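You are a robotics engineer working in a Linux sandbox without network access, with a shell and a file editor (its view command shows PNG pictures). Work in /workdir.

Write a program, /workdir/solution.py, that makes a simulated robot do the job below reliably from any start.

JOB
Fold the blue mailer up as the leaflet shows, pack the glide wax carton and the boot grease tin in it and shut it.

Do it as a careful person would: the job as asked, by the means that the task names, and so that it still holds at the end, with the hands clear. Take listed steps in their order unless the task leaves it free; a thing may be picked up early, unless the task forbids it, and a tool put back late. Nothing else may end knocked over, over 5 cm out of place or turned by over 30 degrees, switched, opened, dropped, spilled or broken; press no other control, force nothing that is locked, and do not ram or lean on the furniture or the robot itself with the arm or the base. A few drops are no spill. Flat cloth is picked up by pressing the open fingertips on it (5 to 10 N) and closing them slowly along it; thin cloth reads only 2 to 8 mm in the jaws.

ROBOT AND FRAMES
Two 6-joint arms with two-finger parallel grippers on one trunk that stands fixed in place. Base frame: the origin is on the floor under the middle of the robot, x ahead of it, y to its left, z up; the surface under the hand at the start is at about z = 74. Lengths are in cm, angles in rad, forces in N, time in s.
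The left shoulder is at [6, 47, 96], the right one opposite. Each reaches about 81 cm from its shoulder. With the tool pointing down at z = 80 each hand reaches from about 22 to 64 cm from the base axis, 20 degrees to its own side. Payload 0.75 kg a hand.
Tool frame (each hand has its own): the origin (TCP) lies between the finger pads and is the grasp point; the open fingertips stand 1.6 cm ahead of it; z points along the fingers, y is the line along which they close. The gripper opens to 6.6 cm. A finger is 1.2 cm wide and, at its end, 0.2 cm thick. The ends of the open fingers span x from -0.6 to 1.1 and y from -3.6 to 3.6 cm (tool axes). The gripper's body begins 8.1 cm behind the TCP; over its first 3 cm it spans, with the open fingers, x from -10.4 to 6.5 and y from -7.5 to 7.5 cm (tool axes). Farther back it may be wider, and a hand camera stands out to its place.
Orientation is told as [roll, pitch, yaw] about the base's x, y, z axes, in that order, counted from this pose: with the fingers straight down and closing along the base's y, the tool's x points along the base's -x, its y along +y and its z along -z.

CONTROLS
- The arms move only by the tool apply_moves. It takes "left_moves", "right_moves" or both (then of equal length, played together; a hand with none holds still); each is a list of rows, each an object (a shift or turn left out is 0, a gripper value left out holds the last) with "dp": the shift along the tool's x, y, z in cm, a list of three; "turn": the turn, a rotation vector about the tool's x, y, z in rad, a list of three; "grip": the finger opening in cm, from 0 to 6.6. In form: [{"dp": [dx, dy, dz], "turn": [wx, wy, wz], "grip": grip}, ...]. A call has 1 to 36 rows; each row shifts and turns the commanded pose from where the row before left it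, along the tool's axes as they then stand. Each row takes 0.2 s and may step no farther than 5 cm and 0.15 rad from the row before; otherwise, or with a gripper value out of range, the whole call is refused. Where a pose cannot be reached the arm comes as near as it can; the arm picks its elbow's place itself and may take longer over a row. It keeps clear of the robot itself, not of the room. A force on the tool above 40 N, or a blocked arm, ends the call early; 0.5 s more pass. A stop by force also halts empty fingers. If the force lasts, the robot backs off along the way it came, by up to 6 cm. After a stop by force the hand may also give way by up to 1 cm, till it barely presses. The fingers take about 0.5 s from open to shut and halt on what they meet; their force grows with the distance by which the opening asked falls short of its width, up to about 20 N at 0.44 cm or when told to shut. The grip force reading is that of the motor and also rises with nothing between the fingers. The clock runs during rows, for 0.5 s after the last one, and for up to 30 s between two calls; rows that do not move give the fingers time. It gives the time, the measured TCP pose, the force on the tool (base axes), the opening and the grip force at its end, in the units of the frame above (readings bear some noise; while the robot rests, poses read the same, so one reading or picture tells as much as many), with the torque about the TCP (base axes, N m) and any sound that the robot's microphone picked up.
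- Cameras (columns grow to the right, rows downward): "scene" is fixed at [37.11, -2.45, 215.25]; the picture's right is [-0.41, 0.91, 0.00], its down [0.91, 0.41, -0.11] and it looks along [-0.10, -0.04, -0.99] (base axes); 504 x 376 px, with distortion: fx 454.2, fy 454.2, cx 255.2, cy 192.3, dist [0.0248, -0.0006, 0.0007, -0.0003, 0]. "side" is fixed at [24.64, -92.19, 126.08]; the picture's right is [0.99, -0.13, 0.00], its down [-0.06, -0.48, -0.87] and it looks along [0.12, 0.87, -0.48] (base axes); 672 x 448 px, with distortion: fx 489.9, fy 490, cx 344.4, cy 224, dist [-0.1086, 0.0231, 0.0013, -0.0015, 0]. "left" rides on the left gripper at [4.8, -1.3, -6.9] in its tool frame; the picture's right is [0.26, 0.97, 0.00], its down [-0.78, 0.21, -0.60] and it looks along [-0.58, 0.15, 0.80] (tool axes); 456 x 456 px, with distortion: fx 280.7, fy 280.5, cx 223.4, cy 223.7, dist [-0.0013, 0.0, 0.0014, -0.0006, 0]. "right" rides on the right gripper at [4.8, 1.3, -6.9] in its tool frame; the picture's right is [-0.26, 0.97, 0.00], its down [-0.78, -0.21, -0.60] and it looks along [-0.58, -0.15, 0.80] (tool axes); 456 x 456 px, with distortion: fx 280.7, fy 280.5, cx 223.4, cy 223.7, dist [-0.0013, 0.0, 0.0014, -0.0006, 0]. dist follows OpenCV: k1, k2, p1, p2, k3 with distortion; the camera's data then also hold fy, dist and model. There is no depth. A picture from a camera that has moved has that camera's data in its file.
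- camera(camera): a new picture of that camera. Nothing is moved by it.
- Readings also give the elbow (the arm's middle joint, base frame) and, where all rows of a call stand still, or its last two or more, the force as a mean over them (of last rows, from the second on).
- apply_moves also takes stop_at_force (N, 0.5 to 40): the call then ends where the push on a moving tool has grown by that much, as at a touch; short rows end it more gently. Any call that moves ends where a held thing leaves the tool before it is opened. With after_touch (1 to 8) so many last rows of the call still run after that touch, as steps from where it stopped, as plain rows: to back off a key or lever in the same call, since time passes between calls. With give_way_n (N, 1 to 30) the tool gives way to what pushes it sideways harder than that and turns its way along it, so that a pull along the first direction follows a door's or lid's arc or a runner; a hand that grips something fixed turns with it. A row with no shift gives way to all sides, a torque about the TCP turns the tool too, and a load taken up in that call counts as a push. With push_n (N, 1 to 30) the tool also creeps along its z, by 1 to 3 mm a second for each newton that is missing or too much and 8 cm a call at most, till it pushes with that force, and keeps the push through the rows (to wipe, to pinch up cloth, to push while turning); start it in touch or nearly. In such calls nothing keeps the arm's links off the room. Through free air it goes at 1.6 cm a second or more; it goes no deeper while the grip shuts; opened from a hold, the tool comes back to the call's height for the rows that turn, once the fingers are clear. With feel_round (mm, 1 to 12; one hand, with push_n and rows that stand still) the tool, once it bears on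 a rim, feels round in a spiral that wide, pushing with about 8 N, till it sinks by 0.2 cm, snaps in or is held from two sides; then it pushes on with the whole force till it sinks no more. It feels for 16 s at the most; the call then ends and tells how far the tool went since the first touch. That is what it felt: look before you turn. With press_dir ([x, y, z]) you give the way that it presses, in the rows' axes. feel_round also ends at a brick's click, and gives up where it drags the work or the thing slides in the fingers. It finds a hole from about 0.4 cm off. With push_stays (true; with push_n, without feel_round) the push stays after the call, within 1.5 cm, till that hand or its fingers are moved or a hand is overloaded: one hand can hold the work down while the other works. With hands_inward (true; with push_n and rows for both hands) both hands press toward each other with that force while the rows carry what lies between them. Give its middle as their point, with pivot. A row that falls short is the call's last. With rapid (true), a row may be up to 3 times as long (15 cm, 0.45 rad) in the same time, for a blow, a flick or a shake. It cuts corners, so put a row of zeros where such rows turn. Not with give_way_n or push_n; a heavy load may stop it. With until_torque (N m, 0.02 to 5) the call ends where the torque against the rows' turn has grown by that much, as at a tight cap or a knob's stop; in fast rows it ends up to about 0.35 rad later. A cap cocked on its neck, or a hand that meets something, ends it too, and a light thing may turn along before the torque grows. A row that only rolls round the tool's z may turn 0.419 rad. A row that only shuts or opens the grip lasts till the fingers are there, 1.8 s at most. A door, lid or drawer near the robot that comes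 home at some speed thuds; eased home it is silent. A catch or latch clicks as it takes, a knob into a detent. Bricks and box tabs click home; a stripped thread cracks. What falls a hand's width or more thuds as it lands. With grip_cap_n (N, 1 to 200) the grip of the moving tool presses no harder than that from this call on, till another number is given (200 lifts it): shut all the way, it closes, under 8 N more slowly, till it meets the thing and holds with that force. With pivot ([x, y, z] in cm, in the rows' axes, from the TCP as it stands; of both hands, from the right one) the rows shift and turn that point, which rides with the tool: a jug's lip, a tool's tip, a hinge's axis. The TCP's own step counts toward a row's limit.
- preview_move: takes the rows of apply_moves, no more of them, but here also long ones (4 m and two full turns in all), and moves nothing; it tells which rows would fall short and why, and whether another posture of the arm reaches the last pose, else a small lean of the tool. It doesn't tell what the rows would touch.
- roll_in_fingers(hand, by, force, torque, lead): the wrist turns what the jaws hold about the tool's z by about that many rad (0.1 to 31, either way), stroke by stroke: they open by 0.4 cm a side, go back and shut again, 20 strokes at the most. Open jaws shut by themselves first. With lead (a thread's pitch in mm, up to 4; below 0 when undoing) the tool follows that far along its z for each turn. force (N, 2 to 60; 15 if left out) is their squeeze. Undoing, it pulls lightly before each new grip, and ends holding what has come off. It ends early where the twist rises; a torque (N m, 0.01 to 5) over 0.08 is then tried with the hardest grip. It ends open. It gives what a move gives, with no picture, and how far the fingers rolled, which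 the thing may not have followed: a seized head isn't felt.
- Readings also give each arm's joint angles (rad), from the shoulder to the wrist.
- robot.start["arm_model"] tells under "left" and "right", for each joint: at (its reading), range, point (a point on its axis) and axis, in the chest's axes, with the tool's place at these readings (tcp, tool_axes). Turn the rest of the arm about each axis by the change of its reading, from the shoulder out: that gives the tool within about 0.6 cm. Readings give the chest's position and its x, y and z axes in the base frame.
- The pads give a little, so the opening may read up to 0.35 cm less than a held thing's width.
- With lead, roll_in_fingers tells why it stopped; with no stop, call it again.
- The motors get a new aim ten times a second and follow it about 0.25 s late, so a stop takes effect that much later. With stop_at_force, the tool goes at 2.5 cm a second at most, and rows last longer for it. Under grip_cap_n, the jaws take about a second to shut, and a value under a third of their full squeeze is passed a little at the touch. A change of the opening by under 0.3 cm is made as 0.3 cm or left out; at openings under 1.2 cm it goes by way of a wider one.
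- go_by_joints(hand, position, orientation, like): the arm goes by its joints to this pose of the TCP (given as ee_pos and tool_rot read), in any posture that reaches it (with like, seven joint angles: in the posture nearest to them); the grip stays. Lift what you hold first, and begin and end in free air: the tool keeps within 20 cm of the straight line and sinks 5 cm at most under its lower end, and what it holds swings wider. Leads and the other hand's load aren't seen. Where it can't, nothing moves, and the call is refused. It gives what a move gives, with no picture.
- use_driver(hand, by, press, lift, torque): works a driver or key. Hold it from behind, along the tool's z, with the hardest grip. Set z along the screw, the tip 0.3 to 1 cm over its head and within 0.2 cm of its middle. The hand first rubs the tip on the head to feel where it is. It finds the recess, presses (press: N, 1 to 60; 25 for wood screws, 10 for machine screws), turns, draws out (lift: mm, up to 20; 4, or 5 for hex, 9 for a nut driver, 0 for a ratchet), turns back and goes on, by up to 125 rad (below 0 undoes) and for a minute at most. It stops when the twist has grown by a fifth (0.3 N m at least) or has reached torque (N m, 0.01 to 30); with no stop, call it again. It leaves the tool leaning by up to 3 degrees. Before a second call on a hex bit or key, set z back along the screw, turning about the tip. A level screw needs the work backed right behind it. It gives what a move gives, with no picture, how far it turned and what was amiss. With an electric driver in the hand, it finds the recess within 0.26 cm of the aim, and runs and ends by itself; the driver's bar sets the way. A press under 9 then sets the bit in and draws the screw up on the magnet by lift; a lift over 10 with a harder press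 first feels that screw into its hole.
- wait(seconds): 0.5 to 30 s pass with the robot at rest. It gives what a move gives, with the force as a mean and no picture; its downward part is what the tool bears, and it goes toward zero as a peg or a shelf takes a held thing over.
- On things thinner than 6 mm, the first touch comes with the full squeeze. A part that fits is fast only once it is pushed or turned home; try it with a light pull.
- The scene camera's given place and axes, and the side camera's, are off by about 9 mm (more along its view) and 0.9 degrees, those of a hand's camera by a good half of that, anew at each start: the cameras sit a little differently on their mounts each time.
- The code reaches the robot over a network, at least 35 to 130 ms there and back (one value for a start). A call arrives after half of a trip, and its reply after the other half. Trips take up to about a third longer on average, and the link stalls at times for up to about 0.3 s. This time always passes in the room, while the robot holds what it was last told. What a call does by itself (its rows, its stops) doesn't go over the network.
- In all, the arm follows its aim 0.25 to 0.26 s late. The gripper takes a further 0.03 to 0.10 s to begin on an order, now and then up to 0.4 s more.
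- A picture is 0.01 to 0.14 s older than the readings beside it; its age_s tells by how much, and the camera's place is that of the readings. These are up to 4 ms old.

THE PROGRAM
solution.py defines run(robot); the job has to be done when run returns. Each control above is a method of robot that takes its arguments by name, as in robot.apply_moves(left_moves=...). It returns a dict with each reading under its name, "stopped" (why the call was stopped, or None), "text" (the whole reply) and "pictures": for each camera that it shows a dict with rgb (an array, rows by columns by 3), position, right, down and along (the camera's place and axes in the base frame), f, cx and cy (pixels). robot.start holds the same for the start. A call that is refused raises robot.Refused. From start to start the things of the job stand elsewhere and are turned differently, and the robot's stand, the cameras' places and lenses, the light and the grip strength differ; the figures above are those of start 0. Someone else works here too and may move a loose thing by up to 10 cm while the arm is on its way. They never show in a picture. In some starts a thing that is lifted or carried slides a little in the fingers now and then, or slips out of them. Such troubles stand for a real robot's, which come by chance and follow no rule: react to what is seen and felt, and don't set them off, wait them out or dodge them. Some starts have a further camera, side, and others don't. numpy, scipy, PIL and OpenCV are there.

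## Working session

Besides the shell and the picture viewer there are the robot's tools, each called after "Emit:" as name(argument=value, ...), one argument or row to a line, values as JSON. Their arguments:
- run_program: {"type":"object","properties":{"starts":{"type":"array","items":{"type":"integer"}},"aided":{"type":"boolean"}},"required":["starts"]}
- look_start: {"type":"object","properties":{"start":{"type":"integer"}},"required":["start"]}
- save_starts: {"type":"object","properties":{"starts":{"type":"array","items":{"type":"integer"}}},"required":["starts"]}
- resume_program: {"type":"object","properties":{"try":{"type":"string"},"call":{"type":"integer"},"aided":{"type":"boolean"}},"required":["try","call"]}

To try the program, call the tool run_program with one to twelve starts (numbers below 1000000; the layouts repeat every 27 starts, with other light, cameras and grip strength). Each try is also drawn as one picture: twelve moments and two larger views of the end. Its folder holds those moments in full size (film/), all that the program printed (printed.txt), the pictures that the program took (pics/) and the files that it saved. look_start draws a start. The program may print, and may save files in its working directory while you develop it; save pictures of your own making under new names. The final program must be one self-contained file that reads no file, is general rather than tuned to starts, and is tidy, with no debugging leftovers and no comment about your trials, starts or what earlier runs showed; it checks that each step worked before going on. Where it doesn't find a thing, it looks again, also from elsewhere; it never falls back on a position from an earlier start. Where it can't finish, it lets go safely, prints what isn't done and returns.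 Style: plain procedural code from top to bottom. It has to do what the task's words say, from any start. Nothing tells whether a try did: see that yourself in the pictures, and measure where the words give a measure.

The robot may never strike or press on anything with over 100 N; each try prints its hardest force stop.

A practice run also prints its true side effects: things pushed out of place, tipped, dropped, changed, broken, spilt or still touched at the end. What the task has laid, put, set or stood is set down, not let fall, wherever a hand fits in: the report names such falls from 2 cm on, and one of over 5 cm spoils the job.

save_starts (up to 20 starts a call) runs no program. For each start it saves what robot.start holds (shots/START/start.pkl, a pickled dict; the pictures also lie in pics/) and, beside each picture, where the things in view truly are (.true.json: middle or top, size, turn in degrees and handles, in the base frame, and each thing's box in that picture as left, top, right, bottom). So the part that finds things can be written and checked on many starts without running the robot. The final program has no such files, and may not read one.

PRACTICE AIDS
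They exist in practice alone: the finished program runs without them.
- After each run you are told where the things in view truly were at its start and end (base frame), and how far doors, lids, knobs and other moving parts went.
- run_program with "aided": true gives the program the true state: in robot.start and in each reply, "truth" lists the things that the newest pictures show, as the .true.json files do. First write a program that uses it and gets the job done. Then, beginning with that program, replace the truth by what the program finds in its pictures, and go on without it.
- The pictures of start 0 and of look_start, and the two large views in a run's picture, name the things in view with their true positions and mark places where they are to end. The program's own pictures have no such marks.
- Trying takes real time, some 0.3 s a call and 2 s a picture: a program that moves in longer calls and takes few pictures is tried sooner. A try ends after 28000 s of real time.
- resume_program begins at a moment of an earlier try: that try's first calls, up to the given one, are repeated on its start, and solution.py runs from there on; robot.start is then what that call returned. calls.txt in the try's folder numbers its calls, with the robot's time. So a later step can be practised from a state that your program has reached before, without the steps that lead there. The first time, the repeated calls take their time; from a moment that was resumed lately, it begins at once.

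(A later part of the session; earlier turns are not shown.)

```bash
cd /workdir && cat src/e_moves.py src/e_survey.py src/e_things.py
```

```text
# ---------------------------------------------------------------- moves about the mailer

TIP = np.array([0.33, 0, 1.64])


def blank_axes():
    return turn([0, 0, S['place'][2]])


def to_world(point):
    return np.array([*S['place'][:2], TABLE]) + blank_axes() @ np.asarray(point, float)


def to_blank(point):
    return blank_axes().T @ (point - to_world([0, 0, 0]))


def spot(name, u, v, z, **changed):
    """Where a point of a panel lies, with the creases as last seen but for those named."""
    return on_panel(name, u, v, z, dict(S['angles'], **changed))


def stance(h, point, lean=0, tilt=0, roll=0, grip=0, finger=0, deep=0, swing=0):
    """The tool's place, axes and opening that put a fingertip at a point of the blank's frame.

    The hand leans to its own side, tilts toward the front wall and is swung toward the lid. At roll 0
    the fingers close along v; finger is then 1 for the outer tip, -1 for the inner one, 0 for the
    point between them. deep lets the tip reach that far beyond the point.
    """
    s = SIDE[h]
    R = blank_axes() @ about(EZ, -s * swing) @ about(EY, -tilt) @ about(EX, -s * lean) @ DOWN @ about(EZ, s * roll)
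    return to_world(point) - R @ (TIP + [0, s * finger * grip / 2, -deep]), R, grip


def backed(stop, by):
    """A stop drawn back along the fingers."""
    return stop[0] - by * stop[1][:, 2], stop[1], stop[2]


def moved(stop, by):
    return stop[0] + blank_axes() @ np.asarray(by, float), stop[1], stop[2]


def here(h):
    return (*goal_pose(h), ARM[h]['grip'])


def fingertip(h, finger=0):
    """Where a fingertip is, in the blank's frame."""
    p, R = pose(h)
    return to_blank(p + R @ (TIP + [0, SIDE[h] * finger * S['now'][h + '_opening'] / 2, 0]))


def go(h, *stops, step=2.5, **options):
    return play({h: joint_path(h, stops, step)}, **options)


def shift(h, by, **options):
    """Move the tool by a vector of the blank's frame."""
    return go(h, moved(here(h), by), **options)


def set_grip(h, grip, cap=200):
    play({h: [(ARM[h]['goal'], grip)]}, rest=2 if cap == 200 else 8, grip_cap_n=cap)
    return S['now'][h + '_opening']


def pinch(h):
    """Shut the fingers; True if they hold card."""
    settle(h, 0.15)
    return 0.08 < set_grip(h, 0) < 0.7


def pause(seconds):
    take_reply(S['robot'].wait(seconds=seconds))


def sweep(first, last, step=10):
    return np.linspace(first, last, 2 + int(abs(last - first) / step))


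def travel(h, stop):
    """Go to a stop by the joints' shortest way; both ends lie in free air."""
    q0 = ARM[h]['goal']
    q1 = posture(h, stop[0], stop[1])
    n = 1 + int(np.max(np.abs(q1 - q0) / [0.06, 0.06, 0.07, 0.1, 0.1, 0.11]))
    return play({h: [(q0 + (q1 - q0) * i / n, stop[2]) for i in range(1, n + 1)]})


def posture(h, p, R):
    """Joint angles for a pose, with the wrist as little twisted as may be."""
    s, best = SIDE[h], None
    for twist in (0, 1.2, -1.2):
        for roll in (-2, 0, 2):
            q, miss = solve_arm(h, p, R, np.array([0.7, 0.4, 1.6, twist, 1.0, roll]))
            cost = 100 * miss + abs(q[3]) + 0.1 * abs(q[5]) + 3 * (q[4] < 0)
            if best is None or cost < best[0]:
                best = cost, q, miss
    if best[2] > 0.5:
        raise Trouble('the %s hand cannot reach %s' % (h, np.round(p, 1)))
    return best[1]


def stand_by(h, roll=0, grip=OPEN):
    travel(h, (np.array([33, SIDE[h] * 33, TABLE + 20]), DOWN @ about(EZ, SIDE[h] * roll), grip))


def nudge(h, stop, within=0.2):
    """Go to a stop against light resistance, by aiming beyond it; gives the stop that was aimed at."""
    aimed = stop
    for _ in range(3):
        go(h, aimed, step=0.4)
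        short = stop[0] - pose(h)[0]
        if np.linalg.norm(short) < within:
            break
        aimed = aimed[0] + np.clip(0.8 * short, -0.6, 0.6), stop[1], stop[2]
    return here(h)


def come(h, stop, back=7, step=1.2):
    """Go to a stop from behind, along the fingers."""
    near = backed(stop, back)
    travel(h, moved(near, [0, SIDE[h] * 2, max(0, TABLE + 13 - near[0][2])]))
    go(h, near)
    return go(h, stop, step=step)


def leave(h, back=7):
    """Take the pressure off a hand and draw it back along its fingers, and up."""
    ARM[h]['trim'][:] = 0
    go(h, (*pose(h), ARM[h]['grip']), step=0.6)
    near = backed(here(h), back)
    go(h, near, moved(near, [0, SIDE[h] * 2, max(0, TABLE + 13 - near[0][2])]), step=2)


def let_go(h, grip=2.5, back=6):
    go(h, (*pose(h), 0), step=0.5)
    set_grip(h, grip)
    leave(h, back)


def height(h):
    """How high the lowest corner of the fingertips is over the table."""
    p, R = pose(h)
    half = S['now'][h + '_opening'] / 2 + 0.2
    return min((p + R @ [x, y, 1.64])[2] for x in (-0.3, 1.1) for y in (-half, half)) - TABLE


def touch_down(h):
    """Lower the hand from just above the table until it stops."""
    for _ in range(8):
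        before = height(h)
        by = np.clip(before - 0.45, 0.25, 0.8)
        shift(h, [0, 0, -by], step=0.25)
        if before - height(h) < 0.4 * by and before < 0.8:
            return
    raise Trouble('the %s hand does not find the table' % h)


def pressed(h, stop, force):
    """A stop moved so that the soft arm presses down there with about this many N and does not skid."""
    reach = (stop[0] - ARM[h]['point'][0]) * [1, 1, 0]
    give = min(1, reach @ reach / 47 ** 2) / 10
    return stop[0] - (EZ + 0.85 * unit(reach)) * force * give, stop[1], stop[2]


def hold(h, u, d, force=18, lean=40, grip=5):
    """Pin the blank to the table with the sides of both fingertips, d cm to the hand's own side."""
    come(h, stance(h, [u, SIDE[h] * d, 1.5], lean, roll=90, grip=grip))
    touch_down(h)
    go(h, pressed(h, here(h), force - 6), step=0.5)


def swing_force(h, force):
    """Make the arm push inward about its first joint, the softest, with about this many N."""
    lever = np.linalg.norm((pose(h)[0] - ARM[h]['point'][0])[:2]) / 100
    ARM[h]['trim'][0] = force * lever / 82


def lift_edge(h, edge, inward, length, angle, force, **how):
    """Push an open fingertip against a flat panel's edge and drag the edge up by friction."""
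    inward = np.array(inward, float)
    come(h, stance(h, edge - 0.6 * inward + EZ, grip=OPEN, **how), back=4)
    touch_down(h)
    swing_force(h, force)
    play({h: [(ARM[h]['goal'], OPEN)]})
    shift(h, [0, 0, pose(h)[0][2] - goal_pose(h)[0][2] - 0.05], step=0.04); sh('ease', h, SIDE[h] * how['finger'])
    ARM[h]['goal'][0] = joints(h)[0]
    go(h, *[moved(here(h), length * (inward * (1 - np.cos(a)) + EZ * np.sin(a))) for a in np.radians(sweep(4, angle, 4))], step=0.15); sh('up', h, SIDE[h] * how['finger'])
    pause(3)
    swing_force(h, 0)
    shift(h, -2.5 * inward)


def carried(stop_at, place):
    """Stops, from part 0 to 1 of a movement, in which the blank also slides to a new place."""
    first, stops = S['place'], []
    for part in np.linspace(0, 1, 9)[1:]:
        S['place'] = first + part * (np.array(place) - first)
        stops.append(stop_at(part))
    return stops


def slide_to(h, place, force=0):
    """Slide the mailer over the table by what the hand holds, and then press it down there."""
    p, R = to_blank(pose(h)[0]), blank_axes().T @ goal_pose(h)[1]
    go(h, *carried(lambda part: pressed(h, (to_world(p), blank_axes() @ R, 0), min(force, 3)), place), step=1)
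    if force:
        go(h, pressed(h, (to_world(p), blank_axes() @ R, 0), force), step=0.5)


# ---------------------------------------------------------------- looking about

# Hand poses for the calibration: ahead, to the side, height, lean, tilt and roll.
SURVEY = [(1, 27, 19, 10, 0, 90), (0, 16, 22, 10, 0, 10), (-4, 18, 14, 45, 0, 0), (-3, 8, 12, 25, -10, 30),
          (4, 12, 13, 35, -15, 70), (0, 20, 12, 20, 0, 95), (-4, 6, 16, 20, 10, 60), (-5, 4, 15, 10, 20, 160),
          (-3, 20, 17, 0, 25, 120), (3, 16, 17, 65, 0, -60), (-2, 18, 14, 0, -10, 45)]


def survey():
    """Calibrate both arms and their cameras by looking at the flat blank from many poses."""
    place, sights, mounts = S['place'], [], {}
    for h in HANDS:
        S['place'], views, errors = np.r_[np.clip(place[:2], [30, -7], [35, 7]), 0], [], []
        for u, d, z, lean, tilt, roll in SURVEY:
            travel(h, stance(h, [u, SIDE[h] * d, z - TIP[2]], lean, tilt, roll, OPEN))
            views.append(look(h))
            errors.append(joints(h) - ARM[h]['goal'])
        ARM[h]['sag'] = np.median(errors, axis=0)
        stand_by(h, 90)
        sights += filter(None, [sight_of(h, view, place) for view in views])
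        mount, info = fit_mount(h, views)
        mounts[h] = mount, whitener(info, [0.06] * 3 + [0.002] * 3)
    S['place'], error = calibrate(sights, mounts, place); log('cal', len(sights), rr(error), rr(S['place'], 3))


def lookout(h):
    """A pose from which the hand's camera sees the mailer from its own side."""
    return np.array([S['place'][0], S['place'][1] + SIDE[h] * 27, TABLE + 19]), about(EX, -SIDE[h] * 10) @ DOWN @ about(EZ, SIDE[h] * 90), OPEN


# ---------------------------------------------------------------- the carton and the tin

THINGS = {'left': dict(name='glide wax carton', size=(8.5, 4.2, 1.8), v=3.4),
          'right': dict(name='boot grease tin', size=(5.2, 5.2, 1.9), v=-2.9)}


def on_thing(at, yaw, z, grip=0):
    """The hand astride a thing, tilted along its length, with the fingertips z over the table."""
    R = turn([0, 0, yaw]) @ about(EY, -S['tilt']) @ DOWN @ about(EZ, 180)
    return np.array([at[0], at[1], TABLE + z]) - R @ TIP, R, grip


def grip_yaw(h, at, yaw):
    """Of the two ways to take a thing, the one that keeps the wrist free and its camera toward the robot."""
    def cost(yaw):
        try:
            return 20 * (abs(posture(h, *on_thing(at, yaw, 3)[:2])[5]) > 2.85) - np.cos(yaw)
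        except Trouble:
            return 100
    return min([yaw, yaw + np.pi], key=cost)


def holds(h):
    return abs(S['now'][h + '_opening'] - THINGS[h]['size'][1]) < 0.7


def pick_up(h):
    """Find the hand's thing, take it and lift it just off the table; gives how high the fingertips were."""
    thing = THINGS[h]
    for _ in range(4):
        at, yaw = find_thing(h)
        for _ in range(4):
            yaw = grip_yaw(h, at, yaw)
            travel(h, on_thing(at, yaw, 9, OPEN))
            before = at
            at, yaw = see_thing(h, at, yaw) or find_thing(h)
            if np.linalg.norm(at - before) < 2.5:
                break
        yaw = grip_yaw(h, at, yaw)
        travel(h, on_thing(at, yaw, 3.2, OPEN))
        settle(h)
        go(h, on_thing(at, yaw, 0.6, OPEN), step=0.6)
        settle(h, 0.2)
        low = fingertip(h)[2]
        set_grip(h, 0, 11); sh('picked', h)
        if holds(h) and low < 1.3:
            shift(h, [0, 0, 1.3], step=0.7)
            return low
        set_grip(h, OPEN)
        shift(h, [0, 0, 10])
    raise Trouble('the %s cannot be picked up' % thing['name'])


def put_down(h, at, yaw, z):
    """Set the held thing down and let it go; False if it was lost on the way."""
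    go(h, on_thing(at, yaw, z + 1.2), step=1.5)
    held = holds(h)
    if held:
        settle(h, 0.2)
        go(h, on_thing(at, yaw, z - 0.2), step=0.4); sh('down', h)
    set_grip(h, min(OPEN, THINGS[h]['size'][1] + 1.1))
    shift(h, [0, 0, 3], step=0.8)
    return held


def in_the_way(h, points):
    """Which of these places are too near to the blank, as it lies and is lined up, or to the hands' work."""
    near = points[:, 0] < 42
    outline = flat_outline()[0][::4]
    for part in np.linspace(0, 1, 7):
        x, y, yaw = S['place'] + part * (LINED_UP - S['place'])
        gap = np.linalg.norm(points[:, None] - (outline @ turn([0, 0, yaw]).T)[:, :2] - [x, y], axis=2).min(1)
        near |= gap < THINGS[h]['size'][0] / 2 + 2
    return near | (np.abs(points[:, 1]) < 27)


def set_aside(h):
    """Move the hand's thing to where it is clear of the folding."""
    S['tilt'] = 0
    for _ in range(4):
        at = find_thing(h)[0]
        if not in_the_way(h, at[None])[0]:
            return stand_by(h, 90)
        spots = np.array([[x, SIDE[h] * d] for x in np.arange(42, 51) for d in np.arange(28, 48)], float)
        free = np.abs(spots[:, 1] - S['place'][1]) < 52
        for margin in ([0, 0], [2, 0], [-2, 0], [0, -2 * SIDE[h]]):
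            free &= ~in_the_way(h, spots + margin)
        spot = spots[free][np.linalg.norm(spots[free] - at, axis=1).argmin()]
        low = pick_up(h)
        yaw = grip_yaw(h, spot, -SIDE[h] * 0.4)
        travel(h, on_thing(spot, yaw, low + 1.6))
        put_down(h, spot, yaw, low)
        shift(h, [0, 0, 7])
    raise Trouble('the %s stays in the way' % THINGS[h]['name'])


def pack(h):
    s, thing = SIDE[h], THINGS[h]
    S['tilt'] = 16
    for _ in range(4):
        low = pick_up(h)
        yaw, at = S['place'][2], to_world([0.6, thing['v'], 0])
        beside = to_world([0.3, s * 15, 0])
        travel(h, on_thing(to_world([0.3, s * 26, 0]), yaw, low + 1.6))
        go(h, on_thing(beside, yaw, low + 1.4))
        if holds(h):
            go(h, on_thing(beside, yaw, low + 8.2), on_thing(at, yaw, low + 8.2), on_thing(at, yaw, low + 2), step=2)
            done = put_down(h, at, yaw, low + CARD)
            go(h, moved(here(h), [-2, 0, 6.5]), moved(here(h), [-2, s * 17, 8]))
            if done:
                return
        else:
            set_grip(h, OPEN)
            shift(h, [0, s * 5, 10])
    raise Trouble('the %s is not packed' % thing['name'])
```

```bash
cd /workdir && cat src/f_steps.py
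```

```text
# ---------------------------------------------------------------- walls and ears

LINED_UP = np.array([29.0, -2.5, 0.17])


def drag_point(h):
    """A point of the flat blank far out on the hand's side, over the table and within easy reach."""
    def cost(point):
        ends = np.array([place[:2] + (turn([0, 0, place[2]]) @ point)[:2] for place in (S['place'], LINED_UP)])
        reach = np.linalg.norm(ends - ARM[h]['point'][0, :2], axis=1)
        return np.maximum(0, np.r_[6 * (25 - ends[:, 0]), 33 - reach, 4 * (reach - 54)]).sum() - abs(point[1])
    spots = [(u, d) for u in (-4, 0, 4) for d in (13, 20.5)] + [(-8.5, 11.5), (8.5, 11.5), (17, 10.5)]
    return min([np.array([u, SIDE[h] * d, CARD]) for u, d in spots], key=cost)


def drag_blank(force):
    """With a fingertip of each hand on the blank, slide it toward its lined-up place; False if a tip stuck."""
    first, paths, ends = S['place'], {}, {}
    points = {h: drag_point(h) for h in HANDS}

    def on_blank(h, up=0):
        R = about(EX, -SIDE[h] * 10) @ DOWN
        return to_world(points[h] + EZ * up) - R @ TIP, R, 0
    for h in HANDS:
        come(h, on_blank(h, 1.2))
        touch_down(h)
        points[h][2] = fingertip(h)[2]
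    for h in HANDS:
        S['place'] = LINED_UP
        ends[h] = on_blank(h)[0]
        S['place'] = first
        push = force * (1 - 0.3 * unit(ends[h] - on_blank(h)[0]) @ unit(ends[h] - ARM[h]['point'][0]))
        go(h, pressed(h, on_blank(h), push), step=0.5)
        paths[h] = joint_path(h, carried(lambda part: pressed(h, on_blank(h), push), LINED_UP), 1.0)
    n = max(len(path) for path in paths.values())
    slid = play({h: [path[i * len(path) // n] for i in range(n)] for h, path in paths.items()}); sh('dragged', 'right'); sh('dragged', 'left')
    for _ in range(2):
        lag = {h: np.clip(ends[h] - pose(h)[0], -1.5, 1.5) * [1, 1, 0] for h in HANDS}
        slid = slid and play({h: joint_path(h, [(here(h)[0] + lag[h], here(h)[1], 0)], 0.5) for h in HANDS}); sh('lag', 'right'); sh('lag', 'left')
    for h in HANDS:
        leave(h)
    return slid


def lined_up(slack=1.0):
    off = S['place'] - LINED_UP
    return np.linalg.norm(off[:2]) < 2 * slack and abs(off[2]) < 0.1 * slack


def line_up():
    """Bring the flat blank to where both hands reach it well."""
    force = 8
    for slack in (1, 1.1, 1.2, 1.4, 1.6, 1.8):
        if lined_up(slack):
            return
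        force += 3 if drag_blank(force) else -3
        stand_by('left', 90)
        observe('right')
    if not lined_up(2.2):
        raise Trouble('the blank does not slide into place')


def bend_back_ear(h, top):
    s, name, wall = SIDE[h], h + ' back ear', S['angles']['back']

    def at(a, w=3.8):
        return stance(h, spot(name, 8.5, s * (9 + w), 0, **{name: a}), np.interp(a, [50, 90], [48, 30]), wall / 4, grip=3, finger=1)
    first = max(S['angles'][name] - 14, 7 if wall < 15 else -14)
    come(h, at(first, 6.6), back=4)
    settle(h, 0.15)
    go(h, at(first), step=0.6); sh('under', h, s)
    go(h, *[at(a, np.interp(a, [60, 110], [3.8, 4.2])) for a in sweep(first, top)], step=0.6); sh('top', h, s)
    pause(9)
    go(h, *[at(a) for a in sweep(top, 60)], step=1)
    leave(h, 3)
    observe(h, {name: 86})


def fold_ear(h, name, bend):
    """Bend an ear well past square, and again if it springs back too far."""
    for top in (153, 162, 170):
        bend(top)
        if S['angles'][h + ' ' + name] > 81:
            return
    raise Trouble('the %s %s does not stay folded' % (h, name))


def raise_first_ear(h):
    """With the other hand pinning the blank, lift the back ear off the table and fold it upright."""
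    s, name = SIDE[h], h + ' back ear'
    hold(OTHER[h], 5, 3, 20)
    observe(h)
    for force in (12, 14, 10, 16, 12, 18):
        lift_edge(h, np.array([8.6, s * 14.2, 0]), [0, -s, 0], 5.2, 34, force, lean=5, finger=1)
        leave(h, 3)
        observe(h, {name: 10})
        if S['angles'][name] >= 5:
            fold_ear(h, 'back ear', lambda top: bend_back_ear(h, top))
            return leave(OTHER[h])
    raise Trouble('the back ear does not lift')


def on_back_ear(h, wall, grip=0, lead=-12, lift=0):
    """The hand on the upright back ear, as a handle for the back wall."""
    name = h + ' back ear'
    point = spot(name, 9.2, SIDE[h] * 12.4, CARD / 2, back=wall, rock=0, lift=lift, **{name: 90})
    return stance(h, point, 0, wall + lead, 0, grip, deep=2)


def take(h, stop_at, what, back=6):
    """Pinch card at the stop that stop_at gives; after a miss, look again."""
    for _ in range(3):
        come(h, stop_at(), back)
        if pinch(h):
            return
        let_go(h, 4, back)
        observe(h)
    raise Trouble('the %s hand cannot get hold of the %s' % (h, what))


def raise_back_wall(h):
    """With the other hand pinning the bottom, give the back wall's crease its first bend, by the ear."""
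    o = OTHER[h]
    for top in (64, 72, 80):
        hold(o, 0, 4, 16)
        observe(h)
        wall = S['angles']['back']
        take(h, lambda: on_back_ear(h, S['angles']['back'], 4.5), 'back ear', 7)
        go(h, *[on_back_ear(h, b) for b in sweep(wall + 5, top)], step=0.5); mm('wall', h)
        pause(3)
        go(h, *[on_back_ear(h, b) for b in sweep(top - 6, 32)], step=0.7); mm('down', h)
        leave(o)
        set_grip(h, 2.5)
        observe(o, dict(back=29))
        if S['angles']['back'] > 20:
            return
        leave(h)
    raise Trouble('the back wall does not lift')


def rock_blank(h):
    """Tip the blank over its back wall's crease, so that its front comes off the table."""
    wall = S['angles']['back']
    go(h, on_back_ear(h, wall, 2.5, -5), step=1)
    if not pinch(h):
        let_go(h, 4)
        observe(h)
        take(h, lambda: on_back_ear(h, S['angles']['back'], 4.5, -5), 'back ear')
    slide_to(h, [30, 0, 0])
    go(h, *[on_back_ear(h, b, lead=-5) for b in sweep(wall, 12)], step=0.7)
    go(h, *carried(lambda part: on_back_ear(h, 12 - 22 * part, lead=-5, lift=4 * part), [28.5, 0, 0]), step=0.7); mm('rocked', h)
    observe(OTHER[h], dict(rock=wall + 10, lift=4))


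def on_front_wall(h, wall, grip=0, lag=0, roll=90, **changed):
    """The hand on the front wall, its fingers square to it but for a lag."""
    point = spot('front', -11.2, SIDE[h] * 6, CARD / 2, front=wall, **changed)
    return stance(h, point, 12 if roll > 0 else 20, 90 - wall - dict(S['angles'], **changed).get('rock', 0) - lag, roll, grip, deep=1.64 if roll > 0 else 3)


def raise_front_wall(h):
    """Take the front wall over from the other hand's rocking, set the blank down and bend the wall well over."""
    o = OTHER[h]
    take(h, lambda: on_front_wall(h, 0, 5, 55 - S['angles']['rock']), 'front wall'); mm('pinched', h)
    rocked = S['angles']['rock']
    set_grip(o, 3)
    leave(o)
    stand_by(o, 90)
    S['angles'].update(rock=0, lift=0)

    def lowered(part):
        stop = on_front_wall(h, 55 - rocked + (35 + rocked) * part, rock=rocked * (1 - part), lift=max(0, 4 - 12 * part))
        return pressed(h, stop, 5 * part ** 2)
    go(h, *carried(lowered, [29, 0, 0]), step=0.6); mm('down', h); assume(F=110)
    go(h, *[pressed(h, on_front_wall(h, a), 6) for a in sweep(95, 137)], step=0.5); mm('over', h)
    pause(12)
    go(h, *[pressed(h, on_front_wall(h, a), (a - 80) / 11) for a in sweep(135, 87)], step=0.7); mm('back', h); assume(F=87)
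    slide_to(h, [33.5, 0, -0.12], 8); mm('slid', h)
    observe(o, dict(front=86, back=25))


def bend_front_ear(h, roll, top):
    name = h + ' front ear'

    def at(a, off=1.3):
        return stance(h, spot(name, -8.8, SIDE[h] * 13.1, CARD / 2 - off, **{name: a}), 22, 0, roll)
    first = S['angles'][name]
    come(h, at(first, 2.6), back=5)
    settle(h, 0.25)
    go(h, *[at(a) for a in sweep(first, top)], step=0.7); sh('ear', h)
    pause(13)
    go(h, *[at(a) for a in sweep(top - 5, 80)], step=1)
    leave(h, 5)
    observe(h, {name: 88})


def fix_front_wall(h):
    take(h, lambda: on_front_wall(h, S['angles']['front'], 3, roll=-90), 'front wall', 5)
    go(h, pressed(h, on_front_wall(h, 87, roll=-90), 9), step=0.5)


def on_ear_end(h, wall, lead, grip=0):
    """The hand on the far end of the folded back ear."""
    name = h + ' back ear'
    point = spot(name, 8.7, SIDE[h] * 12.3, CARD / 2, back=wall, **{name: 90})
    return stance(h, point, 0, wall + lead, 180, grip)


def stand_back_wall(h):
    """Draw the back wall upright by its ear, in several pulls; the hand ends holding it there."""
    for pull in range(5):
        wall = S['angles']['back']
        lead, top = -16 - wall, min(88, wall + 49)
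        take(h, lambda: on_ear_end(h, S['angles']['back'], lead, 4), 'back ear', 5)
        go(h, *[pressed(h, on_ear_end(h, b, lead), 2 + b / 20) for b in sweep(wall, top)], step=0.5); mm('wall', h)
        if top == 88:
            S['angles']['back'] = 88
            return
        pause(3 + 5 * pull)
        go(h, *[on_ear_end(h, b, lead) for b in sweep(top, 0.6 * top - 5)], step=0.7)
        let_go(h, 2.5, 5)
        observe(h, dict(back=0.6 * (top - 10)))
    raise Trouble('the back wall does not stand up')


def rolled(h, stop, angle):
    """A stop of the holding hand, with the mailer rolled up about the bottom's edge on that hand's side."""
    A, edge = about(blank_axes()[:, 0], -SIDE[h] * angle), to_world([0, SIDE[h] * 9.4, 0])
    return edge + A @ (stop[0] - edge), A @ stop[1], stop[2]


def start_side(h, u=-3.5, tilt=11):
    """While the other hand tips the mailer, get a finger under the side and bend it up once."""
    s, o, name = SIDE[h], OTHER[h], h + ' outer'

    def at(a, grip=0):
        point = spot(h + ' inner', u, s * 19.9, 0 if grip else CARD / 2, **{name: a})
        R = about(blank_axes()[:, 0], -s * min(55, 90 - a)) @ stance(h, point, 0, tilt)[1]
        return to_world(point + [0, 0, 0.8 * (a < 1)]) - R @ (TIP + [0, s * grip / 2, 0]), R, grip
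    firm = here(o)
    level = (*pose(o), 0)
    for tip in (7, 9, 11):
        go(o, level, rolled(o, level, tip), step=0.3); sh('rolled', o)
        come(h, at(0, 5.5), back=6); sh('under', h, s)
        go(o, level, firm, step=0.3)
        go(h, *[at(a, 5.5) for a in sweep(5, 30)], *[at(33, grip) for grip in (4.5, 3.5, 2.5, 1.5, 0)], step=0.6)
        held = 0.08 < set_grip(h, 0) < 0.7; sh('pinched', h)
        if held:
            go(h, *[at(a) for a in sweep(40, 88)], step=0.6); sh('up', h)
            pause(3)
            go(h, *[at(a) for a in sweep(85, 48)], step=0.8)
        let_go(h, 2.5, 5)
        observe(h, {name: 44 * held})
        if S['angles'][name] > 30:
            return
    raise Trouble('the %s side does not lift' % h)


def on_side(h, lean=0, grip=0, z=1.1):
    """The fingers astride the rolled side wall, low down."""
    return stance(h, [-1.2, SIDE[h] * (9.5 if grip else 9.05), z], lean, 8, 180, grip, -1)


def on_inner_wall(angle, r):
    """Where a fingertip lies on a side's inner wall, r cm from its top, once that has turned by angle: (d, z)."""
    top, a = np.radians(min(angle, 90)), np.radians(angle)
    return (np.array([9.33, 6.45]) + 0.67 * np.array([-np.sin(top), np.cos(top)])
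            + r * np.array([-np.sin(a), np.cos(a)]) + 0.2 * np.array([np.cos(a), np.sin(a)]))


def roll_side(h, u=-2.2):
    """Stand the side up and roll its inner wall over and down, to a finger's width from shut."""
    s, name = SIDE[h], h + ' outer'

    def on_edge(a):
        point = spot(h + ' inner', u, s * 22.45, 0, **{name: a, h + ' top': 0, h + ' inner': 0})
        return (*stance(h, point, np.interp(a, [45, 85], [14, 25]), 6, 180, 9, 1, 3)[:2], 6.5)

    def on_face(a, lean=25, tilt=6, swing=0, grip=6.5):
        d, z = on_inner_wall(a, 3.1)
        return stance(h, [u, s * d, z], lean, tilt, 180, grip, 1, swing=swing)

    def astride(a):
        outer = np.array([9.5, np.interp(a, [120, 150], [3.2, 1.35])])
        span = on_inner_wall(a, np.interp(a, [118, 150], [3.1, 5])) - outer
        lean = np.degrees(np.arctan2(span[1], -span[0]))
        return stance(h, [np.interp(a, [120, 150], [u, -1.2]), s * 9.5, outer[1]], lean, 7, 180, np.linalg.norm(span), -1)
    first = S['angles'][name] - 12
    come(h, moved(on_edge(first), [0, s * 1.0, 0]), back=6)
    settle(h, 0.2)
    go(h, *[on_edge(a) for a in sweep(first, 85)], step=0.6); sh('upright', h, s); assume(**{h[0] + 'ow': 90})
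    go(h, *[on_face(a, np.interp(a, [50, 100], [25, 14])) for a in sweep(10, 104)], step=0.5); sh('face', h, s); assume(**{h[0] + 'wt': 85, h[0] + 'iw': 15})
    if S['angles']['front'] < 88:
        swung = [on_face(106, 14, 6 - w / 6, -w) for w in sweep(10, 75)]
        go(h, *swung, step=0.6); sh('swung', h, s)
        go(h, *[on_face(108, 14, -6.5, -75, grip) for grip in np.arange(6, 3.7, -0.44)], step=0.3); sh('nudged', h, s); assume(F=90)
        go(h, on_face(120, 14, -6.5, -75, 3.8), step=0.3); sh('nudged', h, s)
        go(h, *[on_face(120, 14, -6.5, -75, grip) for grip in (4.7, 5.6, 6.5)], step=0.4)
        go(h, *[on_face(120, 14, 6 - w / 6, -w) for w in sweep(70, 0)], step=0.6)
    else:
        go(h, on_face(112, 14), on_face(120, 14), step=0.4)
    sh('face', h, s); assume(**{h[0] + 'iw': 30})
    go(h, *[astride(a) for a in sweep(122, 152, 3)], step=0.4); sh('close', h, -s); assume(**{h[0] + 'iw': 90})
    pause(10)
    S['angles'].update({name: 90, h + ' top': 80, h + ' inner': 99, 'front': 89.5})


def shut_side(h):
    """Squeeze the inner wall against the outer one."""
    s = SIDE[h]
    for lean in (-4, -8, 0, -6):
        nudge(h, on_side(h, lean, 3.3)); sh('low', h, -s)
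        off = goal_pose(h)[0] - on_side(h, lean, 3.3)[0]
        stops = [on_side(h, lean * (grip - 0.9) / 2.4, grip) for grip in np.arange(3, 0.8, -0.3)]
        go(h, *[(p + off, R, grip) for p, R, grip in stops], step=0.3); sh('in', h, -s)
        if set_grip(h, 0) > 1.1:
            pause(10); sh('waited', h, -s)
        if S['now'][h + '_opening'] < 1.1:
            return
    raise Trouble('the %s inner wall does not shut' % h)


def press_tabs_home(h):
    """Push the inner wall down, by the friction of a light grip, until both its tabs have clicked."""
    for cap, z in ((11, 1.2), (8, 1.6), (15, 1.8), (20, 2.0), (12, 2.0)):
        if S['clicks'] < 2:
            set_grip(h, 1.3)
            nudge(h, on_side(h, 0, 1.3, z), 0.3)
            set_grip(h, 0, cap); sh('cap%d' % cap, h)
        for force in range(16, 28 + int(1.3 * cap), 7):
            if S['clicks'] < 2 and fingertip(h)[2] > 0.5:
                go(h, pressed(h, on_side(h, z=fingertip(h)[2]), force), step=0.4); sh('press%d' % force, h)
        go(h, on_side(h, z=fingertip(h)[2]), step=0.4)
    if S['clicks'] < 2:
        raise Trouble("the %s inner wall's tabs do not click home" % h)
    set_grip(h, 1.8)
    nudge(h, on_side(h, 0, 1.8, 1.6))
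    set_grip(h, 0); sh('firm', h)


def lock_side(h):
    observe(h)
    start_side(h)
    S['clicks'] = 0
    roll_side(h)
    shut_side(h)
    press_tabs_home(h)
```

```bash
cd /workdir && cat src/g_lid.py src/h_run.py dev/dev.py dev/aided.py dev/exp.py
```

```text
# ---------------------------------------------------------------- the lid

def hold_lid(h):
    take(h, lambda: stance(h, spot('lid', 16.4, SIDE[h] * 6.8, CARD / 2), 75, 0, 90, 3.5), 'lid', 10)


def on_flap(h, angle, grip=0):
    return stance(h, spot('flap', 26.9, SIDE[h] * 5.2, CARD / 2, flap=angle), 82, angle, -90, grip)


def bend_flap(h):
    """Bend the flap only so far that it keeps the spring with which it holds the lid shut."""
    take(h, lambda: on_flap(h, S['angles']['flap'], 4), 'flap', 7)
    go(h, *[on_flap(h, a) for a in sweep(S['angles']['flap'] + 5, 112)], step=0.5); sh('112', h)
    go(h, *[on_flap(h, a) for a in sweep(105, 58)], step=0.8); assume(T=58)
    let_go(h, 2.5, 6)
    observe(h, dict(flap=56))


def on_wing(h, angle, off=0.0):
    """The hand's front finger on the back of the lid's wing, the other one clear behind the lid."""
    name = h + ' wing'
    tip = spot(name, 17.9, SIDE[h] * 12.4, -off - np.interp(angle, [0, 60], [0.6, 0]), **{name: angle})
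    lid = spot('lid', 20, 0, 0)[0]
    return stance(h, tip, 75, 0, 90, np.clip(lid + np.interp(angle, [130, 170], [0.9, 0.1]) - tip[0], 1.5, OPEN), -1)


def squeeze_wing(h):
    """Fold the wing flat on the lid and hold it there."""
    for _ in range(3):
        first = S['angles'][h + ' wing']
        come(h, on_wing(h, first, 1.3), back=8)
        settle(h, 0.2)
        go(h, *[on_wing(h, a) for a in sweep(first, 168, 5)], step=0.5); assume(**{h[0] + 'lw': 172})
        if 0.45 < set_grip(h, 0) < 1.3:
            return
        ease_off_wing(h)
        observe(h)
    raise Trouble('the %s wing does not fold' % h)


def ease_off_wing(h):
    go(h, *[on_wing(h, a) for a in sweep(165, 95, 5)], step=0.6); assume(**{h[0] + 'lw': 103})
    leave(h, 8)


def on_corner(h, lid, grip=0, flap=112):
    """The fingers astride the corner between the lid and its folded flap."""
    tips = spot('lid', 19.5, SIDE[h] * 2, 0, lid=lid), spot('flap', 26.3, SIDE[h] * 2, 0, lid=lid, flap=flap)
    return stance(h, np.mean(tips, 0), np.interp(lid, [0, 45], [30, 5]), lid - 90 + flap / 2, 90, grip)


def shut_lid(h):
    first, flap = S['angles']['lid'], S['angles']['flap']

    def on_flap_back(a, off=0.0):
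        return stance(h, spot('flap', 26.3, SIDE[h] * 2, -off, flap=a), 30, first - 34, 90, np.interp(a, [60, 110], [5.4, 4.4]), -1)
    travel(h, moved(on_flap_back(flap, 3), [0, SIDE[h] * 16, 0]))
    go(h, on_flap_back(flap, 3), on_flap_back(flap, 1), step=1.2)
    settle(h, 0.2)
    go(h, *[on_flap_back(a) for a in sweep(flap, 108, 5)], step=0.4); sh('flap', h)
    set_grip(h, 0, 12); sh('corner', h)
    for lo, hi in ((first, 50), (55, 70)):
        go(h, *[pressed(h, on_corner(h, a), 5) for a in sweep(lo, hi, 4)], step=0.6); sh('lid%d' % hi, h)
    assume(L=70)

    def on_lid(a, tilt, grip):
        return stance(h, spot('lid', 19.7, SIDE[h] * 2, 0, lid=a), 5, tilt, 90, grip, 1)
    width = S['now'][h + '_opening']
    go(h, pressed(h, on_lid(72, 36, width + 0.5), 5), pressed(h, on_lid(75, 20, 4.6), 5), step=0.4, grip_cap_n=200); sh('rolled', h)
    go(h, *[pressed(h, on_lid(a, 1.3 * (90 - a), 4.6), 5) for a in sweep(77, 90, 4)], step=0.3); sh('90', h)
    go(h, pressed(h, on_lid(90, 0, 4.6), 12), step=0.3); sh('press', h)
    pause(30)
    leave(h)


# ---------------------------------------------------------------- the job

def get_ready():
    for h in HANDS:
        stand_by(h, 90)
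    find_blank()
    survey()


def clear_table():
    for h in HANDS:
        set_aside(h)
    observe('right')
    line_up()


def raise_walls():
    raise_first_ear('right'); save('ear')
    raise_back_wall('right')
    rock_blank('right')
    raise_front_wall('left')


def fold_ears():
    fold_ear('right', 'front ear', lambda top: bend_front_ear('right', 0, top))
    fix_front_wall('right')
    let_go('left')
    observe('left')
    fold_ear('left', 'front ear', lambda top: bend_front_ear('left', 0, top))
    fold_ear('left', 'back ear', lambda top: bend_back_ear('left', top)); save('lbe')
    stand_back_wall('left')
    let_go('right')
    S['angles']['front'] = 81


def lock_sides():
    lock_side('right'); save('right')
    let_go('left')
    slide_to('right', [35, 0, 0.1], 8)
    lock_side('left')
    let_go('right', 2.5, 8)
    stand_by('right', 90)
    slide_to('left', [33, 0, 0.06])
    let_go('left', 2.5, 8)
    observe('left', dict(front=89.5, back=90))


def pack_things():
    for h in HANDS:
        pack(h)
        observe(h)


def fold_lid():
    hold_lid('right')
    slide_to('right', [32.5, 0, 0.08])
    observe('left')
    bend_flap('left')
    squeeze_wing('left')
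    pause(5)
    let_go('right', 3.5, 10)
    observe('right')
    squeeze_wing('right')
    pause(12)
    for h in HANDS:
        ease_off_wing(h)
        stand_by(h, 90)
    observe('left', {'left wing': 103, 'right wing': 103})


def shut_mailer():
    shut_lid('left')
    observe('left', dict(lid=91, flap=88))


STEPS = [get_ready, clear_table, raise_walls, fold_ears, lock_sides, pack_things, fold_lid, shut_mailer]
# ------------------------------------------------ development only
import sys, pickle, os
sys.path.insert(0, '/workdir/dev')
from rec import Rec
def log(*a):
    with open('log.txt', 'a') as f: print(S['robot'].n, ' '.join(map(str, a)).replace(', ', ',').replace('.0,', ',').replace('.0]', ']'), file=f)
def rr(a, n=2): return np.round(a, n).tolist()
SHORT = {'front wall': 'F', 'back wall': 'B', 'lid': 'L', 'tuck flap': 'T', 'blue mailer': 'M'}
TR = {}; QUIET = set()
def truth():
    r = getattr(S['robot'], 'last', None) if 'last' in S['robot'].__dict__ else S['robot'].start
    for t in r.get('truth') or []:
        n = t['name'].replace('blue mailer ', '')
        TR[SHORT.get(n) or ''.join(w[0] for w in n.split())] = dict(t, n=S['robot'].n)
    return TR
def angles():
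    T = truth(); m = T['M']
    return 'M%s,%d%s ' % (m['centre'][:2], m['yaw'] + 90, ',t%d' % m['tilt'] if m['tilt'] else '') + ' '.join('%s=%d%s' % (n, round(t['now']), '' if t['n'] == S['robot'].n else '?') for n, t in sorted(T.items()) if abs(t.get('now', 0)) > 0.9 and n not in QUIET)
def true_place():
    T = truth(); m = T['M']; a = np.radians(m['yaw'] + 90)
    if 'low' in T and 'row' in T and T['low']['n'] == T['row']['n'] == m['n']:
        d = np.array(T['low']['pivot']) - T['row']['pivot']; a = 0.6 * (np.arctan2(d[1], d[0]) - np.pi / 2) + 0.4 * a
    return np.array([m['centre'][0], m['centre'][1], a])
def save(tag):
    pickle.dump(({k: v for k, v in S.items() if k not in ('robot', 'now')}, ARM), open('state_%s.pkl' % tag, 'wb')); log('SAVED', tag, 't', round(S['now']['t']))
def restore(robot, run, tag):
    import glob
    s, a = pickle.load(open(glob.glob('/workdir/runs/%s*' % run)[0] + '/state_%s.pkl' % tag, 'rb'))
    S.update(s); ARM.update(a); S.update(robot=robot, now=robot.start)
def B(p):
    x, y, a = S['place']
    return turn([0, 0, -a]) @ (np.array(p) - [x, y, TABLE])
def tip(h, s=0):
    return np.array([0.3, s * S['now'][h + '_opening'] / 2, 1.64])
def snap(*names):
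    names = names or ('side', 'right', 'scene')
    for n in names or ('side',):
        S['robot'].camera(camera=n)
def retruth():
    S['place'] = true_place() + S['gauge']
def sh(tag, h, s=0):
    p, R = pose(h); g, G = goal_pose(h); pt = tip(h, s)
    log(tag, rr(B(p + R @ pt)), 'e', rr(p + R @ pt - g - G @ pt, 1), 'F', rr(S['now'][h + '_ft_force'], 0), S['now'][h + '_opening'], angles(), S['now']['stopped'] or '')
NAMES = {'R': 'rock', 'F': 'front', 'B': 'back', 'L': 'lid', 'T': 'flap'}
for h_ in HANDS: NAMES.update({h_[0] + k: h_ + ' ' + n for k, n in dict(fe='front ear', be='back ear', lw='wing', ow='outer', wt='top', iw='inner').items()})
def begin(robot, run, tag):
    robot = Rec(robot); restore(robot, run, tag); snap('scene'); truth()
    return robot
FAKE = bool(os.environ.get('FAKE'))
def assume(**k):
    if FAKE: S['angles'].update({NAMES[n]: v for n, v in k.items()})
from shape import gripper
from scipy.spatial import cKDTree
def _poly_dist(P, poly):
    a = np.array(poly, float); d = np.roll(a, -1, 0) - a
    rel = P[:, None, :2] - a; t = np.clip((rel * d).sum(-1) / (d * d).sum(-1), 0, 1)
    e = np.linalg.norm(rel - t[..., None] * d, axis=-1).min(1)
    cr = d[:, 0] * rel[..., 1] - d[:, 1] * rel[..., 0]; ins = (cr <= 1e-9).all(1) | (cr >= -1e-9).all(1)
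    z = P[:, 2] - 0.15; r = (np.hypot(np.where(ins, 0, e), z) - 0.15).min()
    if ins.any() and z[ins].max() > 0 > z[ins].min(): r = min(r, -min(z[ins].max(), -z[ins].min(), e[ins].max()) - 0.15)
    return r
def _cloud(h, q, g):
    p, R = true_chain(h, q)[:2]
    p = p + EZ * max(0, 74.15 - min((p + R @ [0.3, k * g / 2, 1.64])[2] for k in (-1, 1)))
    return {k: P @ R.T + p for k, P in gripper(round(float(g), 1), h).items()}
def gaps(qs, fingers=False):
    out = {}; poses = panel_poses(S.get('angles', {})); cl = {h: _cloud(h, *qs[h]) for h in HANDS}
    for h in HANDS:
        for k, P in cl[h].items():
            if k[0] == 'f' and not fingers: continue
            Q = (P - to_world([0, 0, 0])) @ blank_axes()
            for n, (A, t) in poses.items():
                if n != 'base' or S['angles'].get('rock'): out[h[0] + k + '/' + n] = _poly_dist((Q - t) @ A, PANELS[n][3])
            out[h[0] + k + '/table'] = Q[:, 2].min()
            out[h[0] + k + '/plate'] = np.linalg.norm(np.maximum(0, np.c_[P[:, 0] - 16.5, 4.3 - Q[:, 2], Q[:, 2] - 9.3]), axis=1).min() - 1
    lab = {h: [k for k, P in cl[h].items() for _ in P] for h in HANDS}
    d, j = cKDTree(np.vstack(list(cl['left'].values()))).query(np.vstack(list(cl['right'].values()))); i = d.argmin()
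    out['h:' + lab['left'][j[i]] + '/' + lab['right'][i]] = d[i] - 0.3
    return out
_play = play
def play(paths, rest=0, **options):
    if 'angles' in S and FAKE:
        n = max(len(p) for p in paths.values()); worst = {}
        for i in sorted(set(range(0, n, 3)) | {n - 1}):
            qs = {h: paths[h][min(i, len(paths[h]) - 1)] if h in paths else (joints(h), ARM[h]['grip']) for h in HANDS}
            for k, v in gaps(qs).items():
                if (k[0] == 'h' or any(k[0] == h[0] for h in paths)) and v < worst.get(k, 0.7): worst[k] = v
        if worst: log('  near', ' '.join('%s=%.1f' % kv for kv in sorted(worst.items(), key=lambda kv: kv[1])[:3]))
        low = min(q[4] for p in paths.values() for q, g in p)
        if low < 0.25: log('  wrist', rr(low))
    ok = _play(paths, rest, **options)
    extra = [l[-90:] for l in S['now']['text'].split('\n') if 'reach' in l or 'sound' in l or 'heard' in l or 'click' in l]
    if not ok or extra: log('  STOP' if not ok else '  note', S['now']['stopped'], extra)
    return ok
def mm(tag, h):
    R = blank_axes().T @ pose(h)[1]; sh(tag + ' t%.0f' % np.degrees(np.arctan2(R[0, 2], -R[2, 2])), h)

def fresh():
    take_reply(S['robot'].wait(seconds=0.5)); return truth()
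def dump(kind, **k):
    if FAKE: return
    for v in k.get('views', []): v['rgb'] = v['rgb'].astype(np.uint8)
    with open('obs.pkl', 'ab') as f:
        pickle.dump(dict(k, kind=kind, n=S['robot'].n, S={a: b for a, b in S.items() if a not in ('robot', 'now')}, ARM=ARM, truth=dict(TR), now={a: b for a, b in S['now'].items() if a != 'pictures'}), f)
def find_blank():
    v = look('scene'); fresh(); S['place'] = true_place(); S['angles'] = {n: 0.0 for n in [*PANELS, 'rock', 'lift']}; dump('blank', views=[v])
_survey = survey
def survey():
    p = S['place']
    if FAKE:
        g = globals(); keep = g['sight_of'], g['fit_mount'], g['calibrate']
        g.update(sight_of=lambda *a: None, fit_mount=lambda *a: (np.zeros(6), np.eye(6)), calibrate=lambda a, b, c: (c, 0))
    _survey(); S['gauge'] = S['place'] - p; log('gauge', rr(S['gauge'], 3))
    v = look('scene'); fresh(); dump('surveyed', views=[v])
def observe(h, expected={}):
    S['angles'].update(expected)
    p, R, g = lookout(h); s = SIDE[h]
    travel(h, (p, R, g)); views = [look(h), look('scene')]
    if not FAKE:
        fresh(); dump('observe', views=views, h=h, expected=expected); before = S['place']
        retruth(); S['angles'].update({NAMES[k]: t['now'] for k, t in TR.items() if k in NAMES and t['n'] >= S['robot'].n - 1})
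        if S['angles']['rock']:
            S['place'] = before; S['angles']['lift'] = 4
        log('obs', h[0], angles())
def _thing(h):
    t = TR['gwc' if h == 'left' else 'bgt']
    return np.array(t['centre'][:2]) + S['gauge'][:2], np.radians((t['yaw'] + 90) % 180 - 90) if h == 'left' else 0.4
def find_thing(h):
    if FAKE: return THINGS[h].get('at') or _thing(h)
    travel(h, (np.array([30, SIDE[h] * 22, TABLE + 26]), DOWN @ about(EZ, -SIDE[h] * 40), OPEN))
    views = [look(h), look('scene')]; fresh(); dump('find', views=views, h=h); return _thing(h)
def see_thing(h, at, yaw):
    if FAKE: return at, yaw
    views = [look(h)]; fresh(); dump('see', views=views, h=h); return _thing(h)
_put = put_down
def put_down(h, at, yaw, z):
    if FAKE: THINGS[h]['at'] = np.array(at[:2]), yaw
    return _put(h, at, yaw, z)
if FAKE:
    holds = lambda h: True
    _sg = set_grip
    def set_grip(h, g, cap=200):
        _sg(h, g, cap); S['now'][h + '_opening'] = max(g, 0.5); S['clicks'] = 2; return max(g, 0.5)
def steps(first=0, last=99):
    for step in STEPS[first:last]:
        log('==', step.__name__); step(); save(step.__name__)
def run(robot):
    set_up(Rec(robot)); truth()
    try: steps(0, int(os.environ.get("LAST", 99)))
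    except Trouble as e: log('TROUBLE', e); print('TROUBLE', e); snap('side', 'scene')
```

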